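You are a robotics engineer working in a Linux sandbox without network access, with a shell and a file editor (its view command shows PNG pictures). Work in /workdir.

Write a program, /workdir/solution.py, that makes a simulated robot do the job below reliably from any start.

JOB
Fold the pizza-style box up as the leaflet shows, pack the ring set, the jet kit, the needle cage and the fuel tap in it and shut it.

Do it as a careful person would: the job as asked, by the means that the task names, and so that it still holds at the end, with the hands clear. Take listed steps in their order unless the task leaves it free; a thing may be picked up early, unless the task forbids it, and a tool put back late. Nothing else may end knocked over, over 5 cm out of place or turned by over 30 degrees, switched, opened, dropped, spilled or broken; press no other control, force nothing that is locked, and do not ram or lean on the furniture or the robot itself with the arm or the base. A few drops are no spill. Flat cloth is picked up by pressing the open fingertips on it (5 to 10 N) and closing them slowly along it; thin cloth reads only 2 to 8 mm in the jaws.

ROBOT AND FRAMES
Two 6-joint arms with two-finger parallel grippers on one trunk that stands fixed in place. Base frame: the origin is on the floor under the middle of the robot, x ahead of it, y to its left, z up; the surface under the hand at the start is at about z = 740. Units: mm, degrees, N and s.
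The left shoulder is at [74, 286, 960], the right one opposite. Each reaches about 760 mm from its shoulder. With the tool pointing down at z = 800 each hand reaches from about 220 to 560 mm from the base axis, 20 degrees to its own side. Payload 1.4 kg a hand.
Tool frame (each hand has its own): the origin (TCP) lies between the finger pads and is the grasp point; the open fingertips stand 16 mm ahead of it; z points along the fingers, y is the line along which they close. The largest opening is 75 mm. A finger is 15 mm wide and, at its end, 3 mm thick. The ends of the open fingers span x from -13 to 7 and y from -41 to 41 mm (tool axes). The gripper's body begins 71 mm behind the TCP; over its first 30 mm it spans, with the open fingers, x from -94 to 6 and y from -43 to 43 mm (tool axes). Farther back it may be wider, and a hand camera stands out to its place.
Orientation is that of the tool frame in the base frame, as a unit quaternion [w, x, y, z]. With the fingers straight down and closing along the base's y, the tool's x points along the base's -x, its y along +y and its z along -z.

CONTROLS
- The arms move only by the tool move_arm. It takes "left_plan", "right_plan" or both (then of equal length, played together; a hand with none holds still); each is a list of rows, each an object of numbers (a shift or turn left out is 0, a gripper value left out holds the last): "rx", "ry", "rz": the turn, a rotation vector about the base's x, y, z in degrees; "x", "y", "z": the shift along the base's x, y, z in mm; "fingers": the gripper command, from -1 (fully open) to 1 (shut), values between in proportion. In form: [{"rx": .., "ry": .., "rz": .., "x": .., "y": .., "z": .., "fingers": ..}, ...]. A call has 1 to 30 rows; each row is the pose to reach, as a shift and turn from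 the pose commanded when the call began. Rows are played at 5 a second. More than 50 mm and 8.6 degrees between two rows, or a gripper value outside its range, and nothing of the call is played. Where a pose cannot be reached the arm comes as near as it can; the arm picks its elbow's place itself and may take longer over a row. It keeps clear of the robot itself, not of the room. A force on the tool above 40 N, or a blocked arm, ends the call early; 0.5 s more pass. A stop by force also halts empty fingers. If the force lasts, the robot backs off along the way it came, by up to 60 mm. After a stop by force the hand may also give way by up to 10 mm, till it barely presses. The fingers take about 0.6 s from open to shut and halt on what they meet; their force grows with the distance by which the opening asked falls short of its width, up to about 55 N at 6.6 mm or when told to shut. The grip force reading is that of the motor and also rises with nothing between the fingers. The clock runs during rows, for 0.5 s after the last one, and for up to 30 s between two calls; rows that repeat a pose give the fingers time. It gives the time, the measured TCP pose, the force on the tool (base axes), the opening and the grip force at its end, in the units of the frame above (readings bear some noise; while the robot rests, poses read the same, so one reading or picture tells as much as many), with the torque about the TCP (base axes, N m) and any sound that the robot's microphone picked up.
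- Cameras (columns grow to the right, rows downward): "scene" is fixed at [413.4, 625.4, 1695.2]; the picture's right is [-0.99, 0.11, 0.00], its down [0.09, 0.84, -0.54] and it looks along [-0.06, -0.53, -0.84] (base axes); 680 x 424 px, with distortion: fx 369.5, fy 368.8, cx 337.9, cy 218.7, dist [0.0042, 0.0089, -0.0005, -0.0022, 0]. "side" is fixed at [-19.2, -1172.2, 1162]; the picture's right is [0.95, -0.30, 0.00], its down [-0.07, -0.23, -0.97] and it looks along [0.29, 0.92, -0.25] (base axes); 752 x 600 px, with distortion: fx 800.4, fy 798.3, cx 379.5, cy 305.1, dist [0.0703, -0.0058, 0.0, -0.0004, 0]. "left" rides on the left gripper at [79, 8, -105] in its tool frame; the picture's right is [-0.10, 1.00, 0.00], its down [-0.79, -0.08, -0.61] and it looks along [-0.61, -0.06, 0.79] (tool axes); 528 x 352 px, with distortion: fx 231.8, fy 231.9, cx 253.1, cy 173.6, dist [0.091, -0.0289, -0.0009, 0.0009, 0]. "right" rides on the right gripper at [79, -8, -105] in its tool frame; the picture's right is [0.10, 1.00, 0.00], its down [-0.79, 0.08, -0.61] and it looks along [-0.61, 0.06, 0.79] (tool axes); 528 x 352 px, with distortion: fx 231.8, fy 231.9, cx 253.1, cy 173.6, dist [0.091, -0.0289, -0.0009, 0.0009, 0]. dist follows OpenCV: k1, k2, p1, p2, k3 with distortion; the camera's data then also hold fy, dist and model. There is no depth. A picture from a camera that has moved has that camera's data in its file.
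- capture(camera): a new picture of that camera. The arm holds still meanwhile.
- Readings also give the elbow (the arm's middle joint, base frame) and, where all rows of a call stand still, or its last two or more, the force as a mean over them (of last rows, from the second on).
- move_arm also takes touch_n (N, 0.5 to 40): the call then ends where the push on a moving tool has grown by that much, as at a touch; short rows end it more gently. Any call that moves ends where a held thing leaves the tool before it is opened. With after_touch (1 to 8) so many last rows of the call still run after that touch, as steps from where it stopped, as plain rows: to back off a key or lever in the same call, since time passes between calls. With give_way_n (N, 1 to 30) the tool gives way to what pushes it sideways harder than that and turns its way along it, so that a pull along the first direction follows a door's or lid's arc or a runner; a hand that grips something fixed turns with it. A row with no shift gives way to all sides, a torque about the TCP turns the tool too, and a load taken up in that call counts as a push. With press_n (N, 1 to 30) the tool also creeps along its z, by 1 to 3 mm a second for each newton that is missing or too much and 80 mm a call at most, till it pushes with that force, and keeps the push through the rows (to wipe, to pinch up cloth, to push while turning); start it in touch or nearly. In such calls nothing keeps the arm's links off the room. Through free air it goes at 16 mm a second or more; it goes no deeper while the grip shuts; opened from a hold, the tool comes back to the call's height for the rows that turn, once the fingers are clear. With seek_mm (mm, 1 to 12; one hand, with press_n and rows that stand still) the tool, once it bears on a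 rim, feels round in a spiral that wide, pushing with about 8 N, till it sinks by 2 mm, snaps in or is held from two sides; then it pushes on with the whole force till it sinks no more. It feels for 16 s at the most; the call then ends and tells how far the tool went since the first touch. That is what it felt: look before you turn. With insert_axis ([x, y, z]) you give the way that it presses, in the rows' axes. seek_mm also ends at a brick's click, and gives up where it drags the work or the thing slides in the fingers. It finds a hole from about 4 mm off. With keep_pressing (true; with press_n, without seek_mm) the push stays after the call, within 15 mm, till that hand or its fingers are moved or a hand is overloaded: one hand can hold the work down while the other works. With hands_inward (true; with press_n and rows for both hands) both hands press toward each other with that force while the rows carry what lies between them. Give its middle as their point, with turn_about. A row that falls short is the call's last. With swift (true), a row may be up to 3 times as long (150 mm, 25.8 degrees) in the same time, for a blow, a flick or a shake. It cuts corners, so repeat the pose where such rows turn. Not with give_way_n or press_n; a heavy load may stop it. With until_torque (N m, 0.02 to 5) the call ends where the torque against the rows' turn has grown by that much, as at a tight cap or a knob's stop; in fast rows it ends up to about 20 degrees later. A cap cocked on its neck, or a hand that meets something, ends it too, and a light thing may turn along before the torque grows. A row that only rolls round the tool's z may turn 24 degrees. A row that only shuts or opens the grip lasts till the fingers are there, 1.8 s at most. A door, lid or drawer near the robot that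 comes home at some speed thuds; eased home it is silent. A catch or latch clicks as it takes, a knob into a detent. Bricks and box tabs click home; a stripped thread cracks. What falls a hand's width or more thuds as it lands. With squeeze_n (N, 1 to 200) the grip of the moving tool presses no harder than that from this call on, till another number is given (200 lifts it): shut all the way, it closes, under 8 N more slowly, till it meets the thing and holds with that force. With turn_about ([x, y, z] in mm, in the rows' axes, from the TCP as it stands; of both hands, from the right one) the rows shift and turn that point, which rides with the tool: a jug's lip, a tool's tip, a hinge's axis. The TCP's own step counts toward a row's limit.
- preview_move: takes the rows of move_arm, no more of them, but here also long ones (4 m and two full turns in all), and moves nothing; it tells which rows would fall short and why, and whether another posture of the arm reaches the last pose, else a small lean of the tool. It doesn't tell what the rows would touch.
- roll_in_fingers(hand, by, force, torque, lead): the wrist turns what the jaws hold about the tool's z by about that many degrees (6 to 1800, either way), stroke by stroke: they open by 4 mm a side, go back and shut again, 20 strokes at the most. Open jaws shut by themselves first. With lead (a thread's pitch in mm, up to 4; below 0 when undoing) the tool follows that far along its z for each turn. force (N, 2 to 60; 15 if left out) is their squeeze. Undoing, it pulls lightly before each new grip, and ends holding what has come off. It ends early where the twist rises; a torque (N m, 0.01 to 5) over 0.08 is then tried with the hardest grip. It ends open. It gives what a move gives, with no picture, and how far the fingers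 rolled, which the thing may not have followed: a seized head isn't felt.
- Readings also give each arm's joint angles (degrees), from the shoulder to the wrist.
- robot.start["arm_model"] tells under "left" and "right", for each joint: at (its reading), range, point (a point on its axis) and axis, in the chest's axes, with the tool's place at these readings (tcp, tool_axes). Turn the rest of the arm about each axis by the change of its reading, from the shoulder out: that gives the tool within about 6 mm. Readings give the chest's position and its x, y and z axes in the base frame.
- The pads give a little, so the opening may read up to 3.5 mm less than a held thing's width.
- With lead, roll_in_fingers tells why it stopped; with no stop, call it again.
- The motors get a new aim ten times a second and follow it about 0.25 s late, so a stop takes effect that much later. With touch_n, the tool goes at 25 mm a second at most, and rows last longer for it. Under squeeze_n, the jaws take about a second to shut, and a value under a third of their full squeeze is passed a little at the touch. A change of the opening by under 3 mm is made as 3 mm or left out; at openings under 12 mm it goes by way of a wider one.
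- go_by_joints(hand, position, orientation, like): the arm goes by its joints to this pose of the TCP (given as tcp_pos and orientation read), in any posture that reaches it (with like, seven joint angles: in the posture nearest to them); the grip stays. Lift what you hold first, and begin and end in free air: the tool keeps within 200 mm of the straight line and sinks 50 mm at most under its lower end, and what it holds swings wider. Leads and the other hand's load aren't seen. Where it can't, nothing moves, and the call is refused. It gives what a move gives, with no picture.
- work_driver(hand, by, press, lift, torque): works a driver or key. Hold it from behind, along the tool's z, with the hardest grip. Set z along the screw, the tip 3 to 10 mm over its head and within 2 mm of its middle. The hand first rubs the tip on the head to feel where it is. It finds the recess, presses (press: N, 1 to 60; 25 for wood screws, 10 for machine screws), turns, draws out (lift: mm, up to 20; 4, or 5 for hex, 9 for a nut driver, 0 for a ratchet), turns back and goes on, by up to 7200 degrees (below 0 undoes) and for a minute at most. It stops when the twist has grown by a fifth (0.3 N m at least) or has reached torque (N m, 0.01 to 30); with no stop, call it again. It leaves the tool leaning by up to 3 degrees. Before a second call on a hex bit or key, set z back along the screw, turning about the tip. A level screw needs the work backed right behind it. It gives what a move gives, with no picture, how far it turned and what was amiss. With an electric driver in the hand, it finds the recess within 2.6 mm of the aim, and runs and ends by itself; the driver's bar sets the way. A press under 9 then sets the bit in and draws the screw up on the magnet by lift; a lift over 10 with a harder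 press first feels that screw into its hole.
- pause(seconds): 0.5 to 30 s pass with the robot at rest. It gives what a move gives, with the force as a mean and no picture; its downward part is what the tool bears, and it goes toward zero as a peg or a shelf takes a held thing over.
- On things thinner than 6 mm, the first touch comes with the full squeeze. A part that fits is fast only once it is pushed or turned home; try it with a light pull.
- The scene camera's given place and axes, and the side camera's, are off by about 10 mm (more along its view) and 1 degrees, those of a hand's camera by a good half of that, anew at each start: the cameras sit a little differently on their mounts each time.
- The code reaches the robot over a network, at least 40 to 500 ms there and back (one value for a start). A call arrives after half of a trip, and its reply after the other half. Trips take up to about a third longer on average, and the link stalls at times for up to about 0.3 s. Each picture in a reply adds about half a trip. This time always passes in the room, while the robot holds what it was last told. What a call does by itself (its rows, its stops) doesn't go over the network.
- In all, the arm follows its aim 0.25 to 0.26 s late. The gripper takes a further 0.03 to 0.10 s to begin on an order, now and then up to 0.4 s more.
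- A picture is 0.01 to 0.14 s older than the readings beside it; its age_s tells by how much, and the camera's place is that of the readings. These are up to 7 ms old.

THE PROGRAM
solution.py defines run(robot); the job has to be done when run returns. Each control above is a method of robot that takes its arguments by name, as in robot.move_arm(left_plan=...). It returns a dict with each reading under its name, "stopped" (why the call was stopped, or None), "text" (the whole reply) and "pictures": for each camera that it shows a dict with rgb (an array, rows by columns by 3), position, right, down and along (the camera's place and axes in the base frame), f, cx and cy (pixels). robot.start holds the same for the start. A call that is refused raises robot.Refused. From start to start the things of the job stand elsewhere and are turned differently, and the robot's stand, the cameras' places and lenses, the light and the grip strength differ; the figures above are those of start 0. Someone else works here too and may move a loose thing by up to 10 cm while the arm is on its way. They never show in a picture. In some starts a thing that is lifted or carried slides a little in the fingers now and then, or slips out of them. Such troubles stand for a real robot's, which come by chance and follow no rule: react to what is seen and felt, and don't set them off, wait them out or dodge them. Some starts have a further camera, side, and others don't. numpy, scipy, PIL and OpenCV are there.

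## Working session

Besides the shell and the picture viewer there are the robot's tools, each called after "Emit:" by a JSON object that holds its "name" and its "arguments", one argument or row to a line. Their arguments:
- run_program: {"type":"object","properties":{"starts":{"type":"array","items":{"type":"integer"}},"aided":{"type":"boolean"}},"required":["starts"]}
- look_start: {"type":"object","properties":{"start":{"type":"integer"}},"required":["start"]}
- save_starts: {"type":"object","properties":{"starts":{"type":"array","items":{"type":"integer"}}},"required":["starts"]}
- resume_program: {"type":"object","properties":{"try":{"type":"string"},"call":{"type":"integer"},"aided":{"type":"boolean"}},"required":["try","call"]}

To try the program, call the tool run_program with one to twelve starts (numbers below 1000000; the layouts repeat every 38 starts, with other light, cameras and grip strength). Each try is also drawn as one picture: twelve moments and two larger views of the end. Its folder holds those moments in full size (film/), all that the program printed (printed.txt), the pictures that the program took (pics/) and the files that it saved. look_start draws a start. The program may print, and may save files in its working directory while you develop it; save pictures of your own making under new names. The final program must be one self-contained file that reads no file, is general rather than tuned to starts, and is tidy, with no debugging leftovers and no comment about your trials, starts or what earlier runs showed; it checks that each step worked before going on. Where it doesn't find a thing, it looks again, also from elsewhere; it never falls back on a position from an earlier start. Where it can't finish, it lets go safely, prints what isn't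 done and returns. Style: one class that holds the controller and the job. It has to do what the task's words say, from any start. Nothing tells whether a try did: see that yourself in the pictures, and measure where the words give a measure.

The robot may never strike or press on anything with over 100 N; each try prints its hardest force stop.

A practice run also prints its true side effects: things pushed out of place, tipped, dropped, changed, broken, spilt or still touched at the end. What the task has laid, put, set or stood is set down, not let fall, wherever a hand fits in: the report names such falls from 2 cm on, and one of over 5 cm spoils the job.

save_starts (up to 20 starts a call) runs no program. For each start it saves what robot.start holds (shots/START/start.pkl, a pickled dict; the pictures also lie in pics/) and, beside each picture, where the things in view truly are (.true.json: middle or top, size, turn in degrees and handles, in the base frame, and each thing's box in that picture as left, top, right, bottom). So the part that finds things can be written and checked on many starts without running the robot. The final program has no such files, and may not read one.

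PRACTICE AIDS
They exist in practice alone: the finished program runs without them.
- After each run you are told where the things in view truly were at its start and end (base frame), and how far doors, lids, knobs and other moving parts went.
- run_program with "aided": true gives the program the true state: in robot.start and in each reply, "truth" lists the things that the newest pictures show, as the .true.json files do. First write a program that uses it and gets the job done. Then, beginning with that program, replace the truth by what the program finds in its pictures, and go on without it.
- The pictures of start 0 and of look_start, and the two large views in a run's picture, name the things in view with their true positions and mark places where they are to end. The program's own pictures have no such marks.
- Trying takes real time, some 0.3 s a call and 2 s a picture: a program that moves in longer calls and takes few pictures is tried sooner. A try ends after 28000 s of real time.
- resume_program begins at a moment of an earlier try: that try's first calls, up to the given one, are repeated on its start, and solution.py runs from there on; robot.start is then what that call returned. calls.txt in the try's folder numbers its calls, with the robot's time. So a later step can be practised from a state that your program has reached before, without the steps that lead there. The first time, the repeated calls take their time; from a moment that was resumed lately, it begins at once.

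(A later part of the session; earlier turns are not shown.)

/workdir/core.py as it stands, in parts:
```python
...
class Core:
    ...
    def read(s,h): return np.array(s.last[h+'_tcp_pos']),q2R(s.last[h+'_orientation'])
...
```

```bash
cd /workdir; ls runs/091_start391 | head; ls runs/091_start391/pics | tail -8; tail -32 runs/091_start391/calls.txt | cut -c1-110 | head -12; python3 - <<'E'
import glob,cv2,numpy as np
rows=[]
for s in (391,394,393):
    P=sorted(glob.glob(f'runs/091_start{s}/pics/*right.png')+glob.glob(f'runs/091_start{s}/pics/*right.jpg'))
    ims=[cv2.imread(p) for p in P[-3:]]
    for im,p in zip(ims,P[-3:]): cv2.putText(im,f"{s} {p.split('/')[-1]}",(5,20),0,.6,(0,255,255),2)
    rows.append(np.hstack(ims))
cv2.imwrite('/tmp/chk.png',cv2.resize(np.vstack(rows),None,fx=.85,fy=.85))
E
for r in runs/091_start*; do echo $r $(grep -oi "thud\|left the tool\|leaves the tool\|slip[a-z]*\|crack" $r/calls.txt | sort | uniq -c); done
```

```text
calls.txt
film
film.png
pics
printed.txt
solution.py
484_right.json
484_right.png
489_right.json
489_right.png
493_right.json
493_right.png
509_right.json
509_right.png
426 902.7 s capture
427 904.9 s move_arm
428 906.7 s move_arm
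429 908.9 s move_arm
430 913.5 s move_arm
431 913.5 s capture
432 914.9 s move_arm
433 916.7 s move_arm
434 917.6 s move_arm
435 919.2 s move_arm
436 919.3 s capture
437 920.9 s move_arm
runs/091_start390
runs/091_start391
runs/091_start392
runs/091_start393
runs/091_start394
runs/091_start395
runs/091_start396
runs/091_start397
runs/091_start398
runs/091_start399
runs/091_start400
runs/091_start401
```

View /tmp/chk.png

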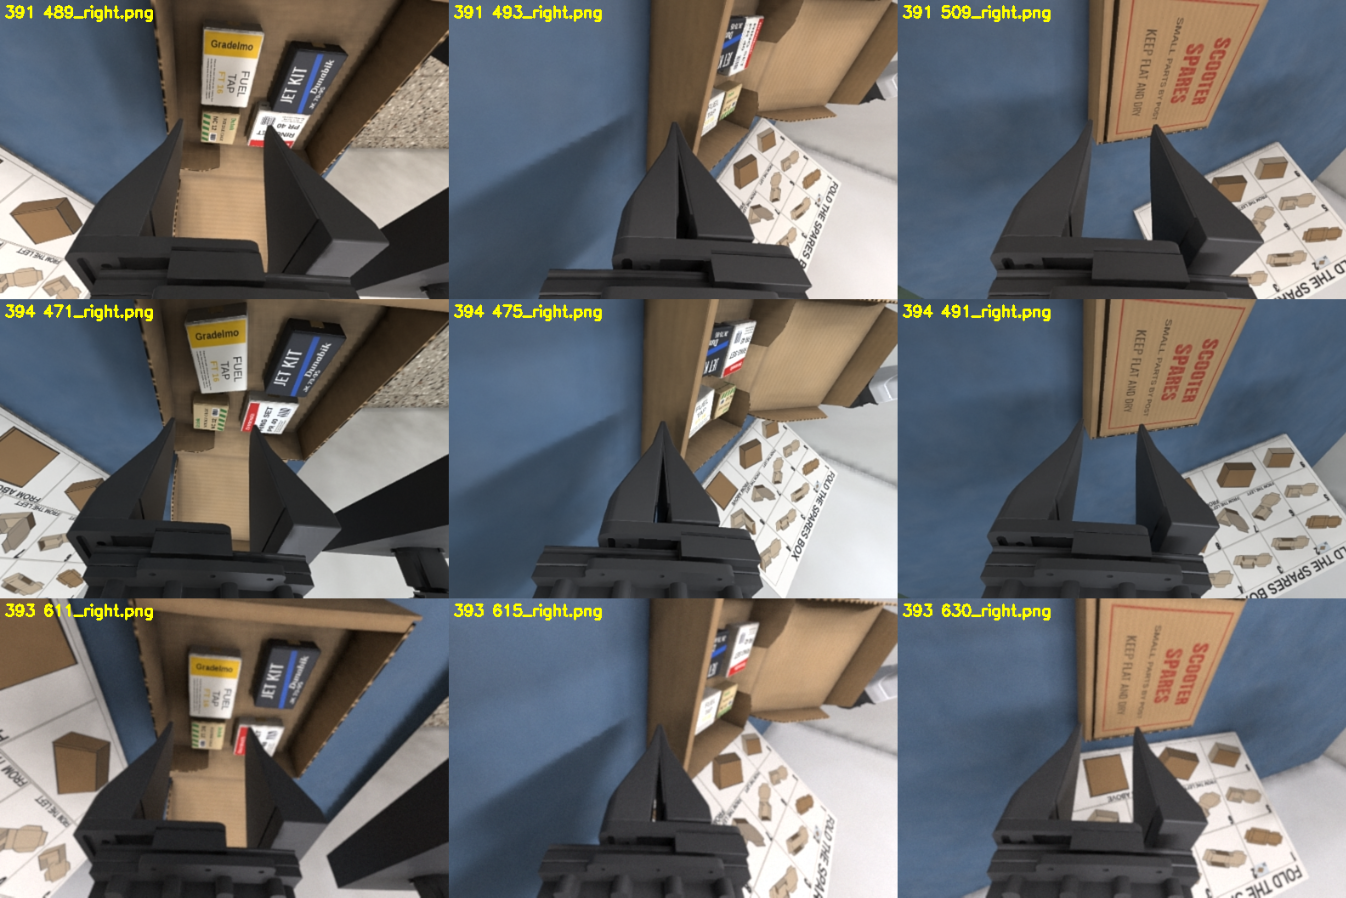

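```bash
cd /workdir && md5sum solution.py final_v1.py && python3 -c "import ast;ast.parse(open('solution.py').read());print('parses')" && grep -nE "open\(|truth|pickle|imwrite|imread" solution.py; grep -nE "^class |^def " solution.py
```

```text
0aa343fac5627760cb55d04945b1276e  solution.py
0aa343fac5627760cb55d04945b1276e  final_v1.py
parses
16:def vec(*values):
20:def unit(v):
24:def sin(a):
28:def cos(a):
32:def atan(y, x):
36:def rx(a):
40:def ry(a):
44:def rz(a):
48:def turn(v):
53:def turn_of(R):
83:def forward(hand, q):
97:def inverse(hand, p, R):
114:def stance_joints(hand, stance):
120:def hand_points(width):
127:def fingertip(R, way, width=0.0, finger=0, deep=False):
135:def balls(hand, q):
141:def gap_between(a, b):
146:def box_distance(points, low, high):
152:def body_gap(hand, q, width):
159:def hand_distance(points, width):
170:def mirrored(outline):
174:def symmetric(half):
211:def frames(angles):
221:def crease(name, angles):
229:def lineage(name):
291:def project(pic, points, R, c):
302:def sample(image, pixels):
309:def peaks(values, at, span):
318:def inside(outline, points):
327:def cast(axes, shifts, c, points):
343:def edge_samples():
367:def camera_mount(pic, hand, width):
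403:def own_hand_mask(pic, mount, width):
415:def hues(rgb):
421:def within(values, bounds):
425:def grid(low, high, step):
430:def shadow(shapes, eye, z, step):
440:def overlap(field, mask):
446:def footprint(name, place, margin=0):
452:def top_view(view, places, z):
462:def find_part(view, name, corner, box=None):
515:class BoxPacker:
2130:def run(robot):
```

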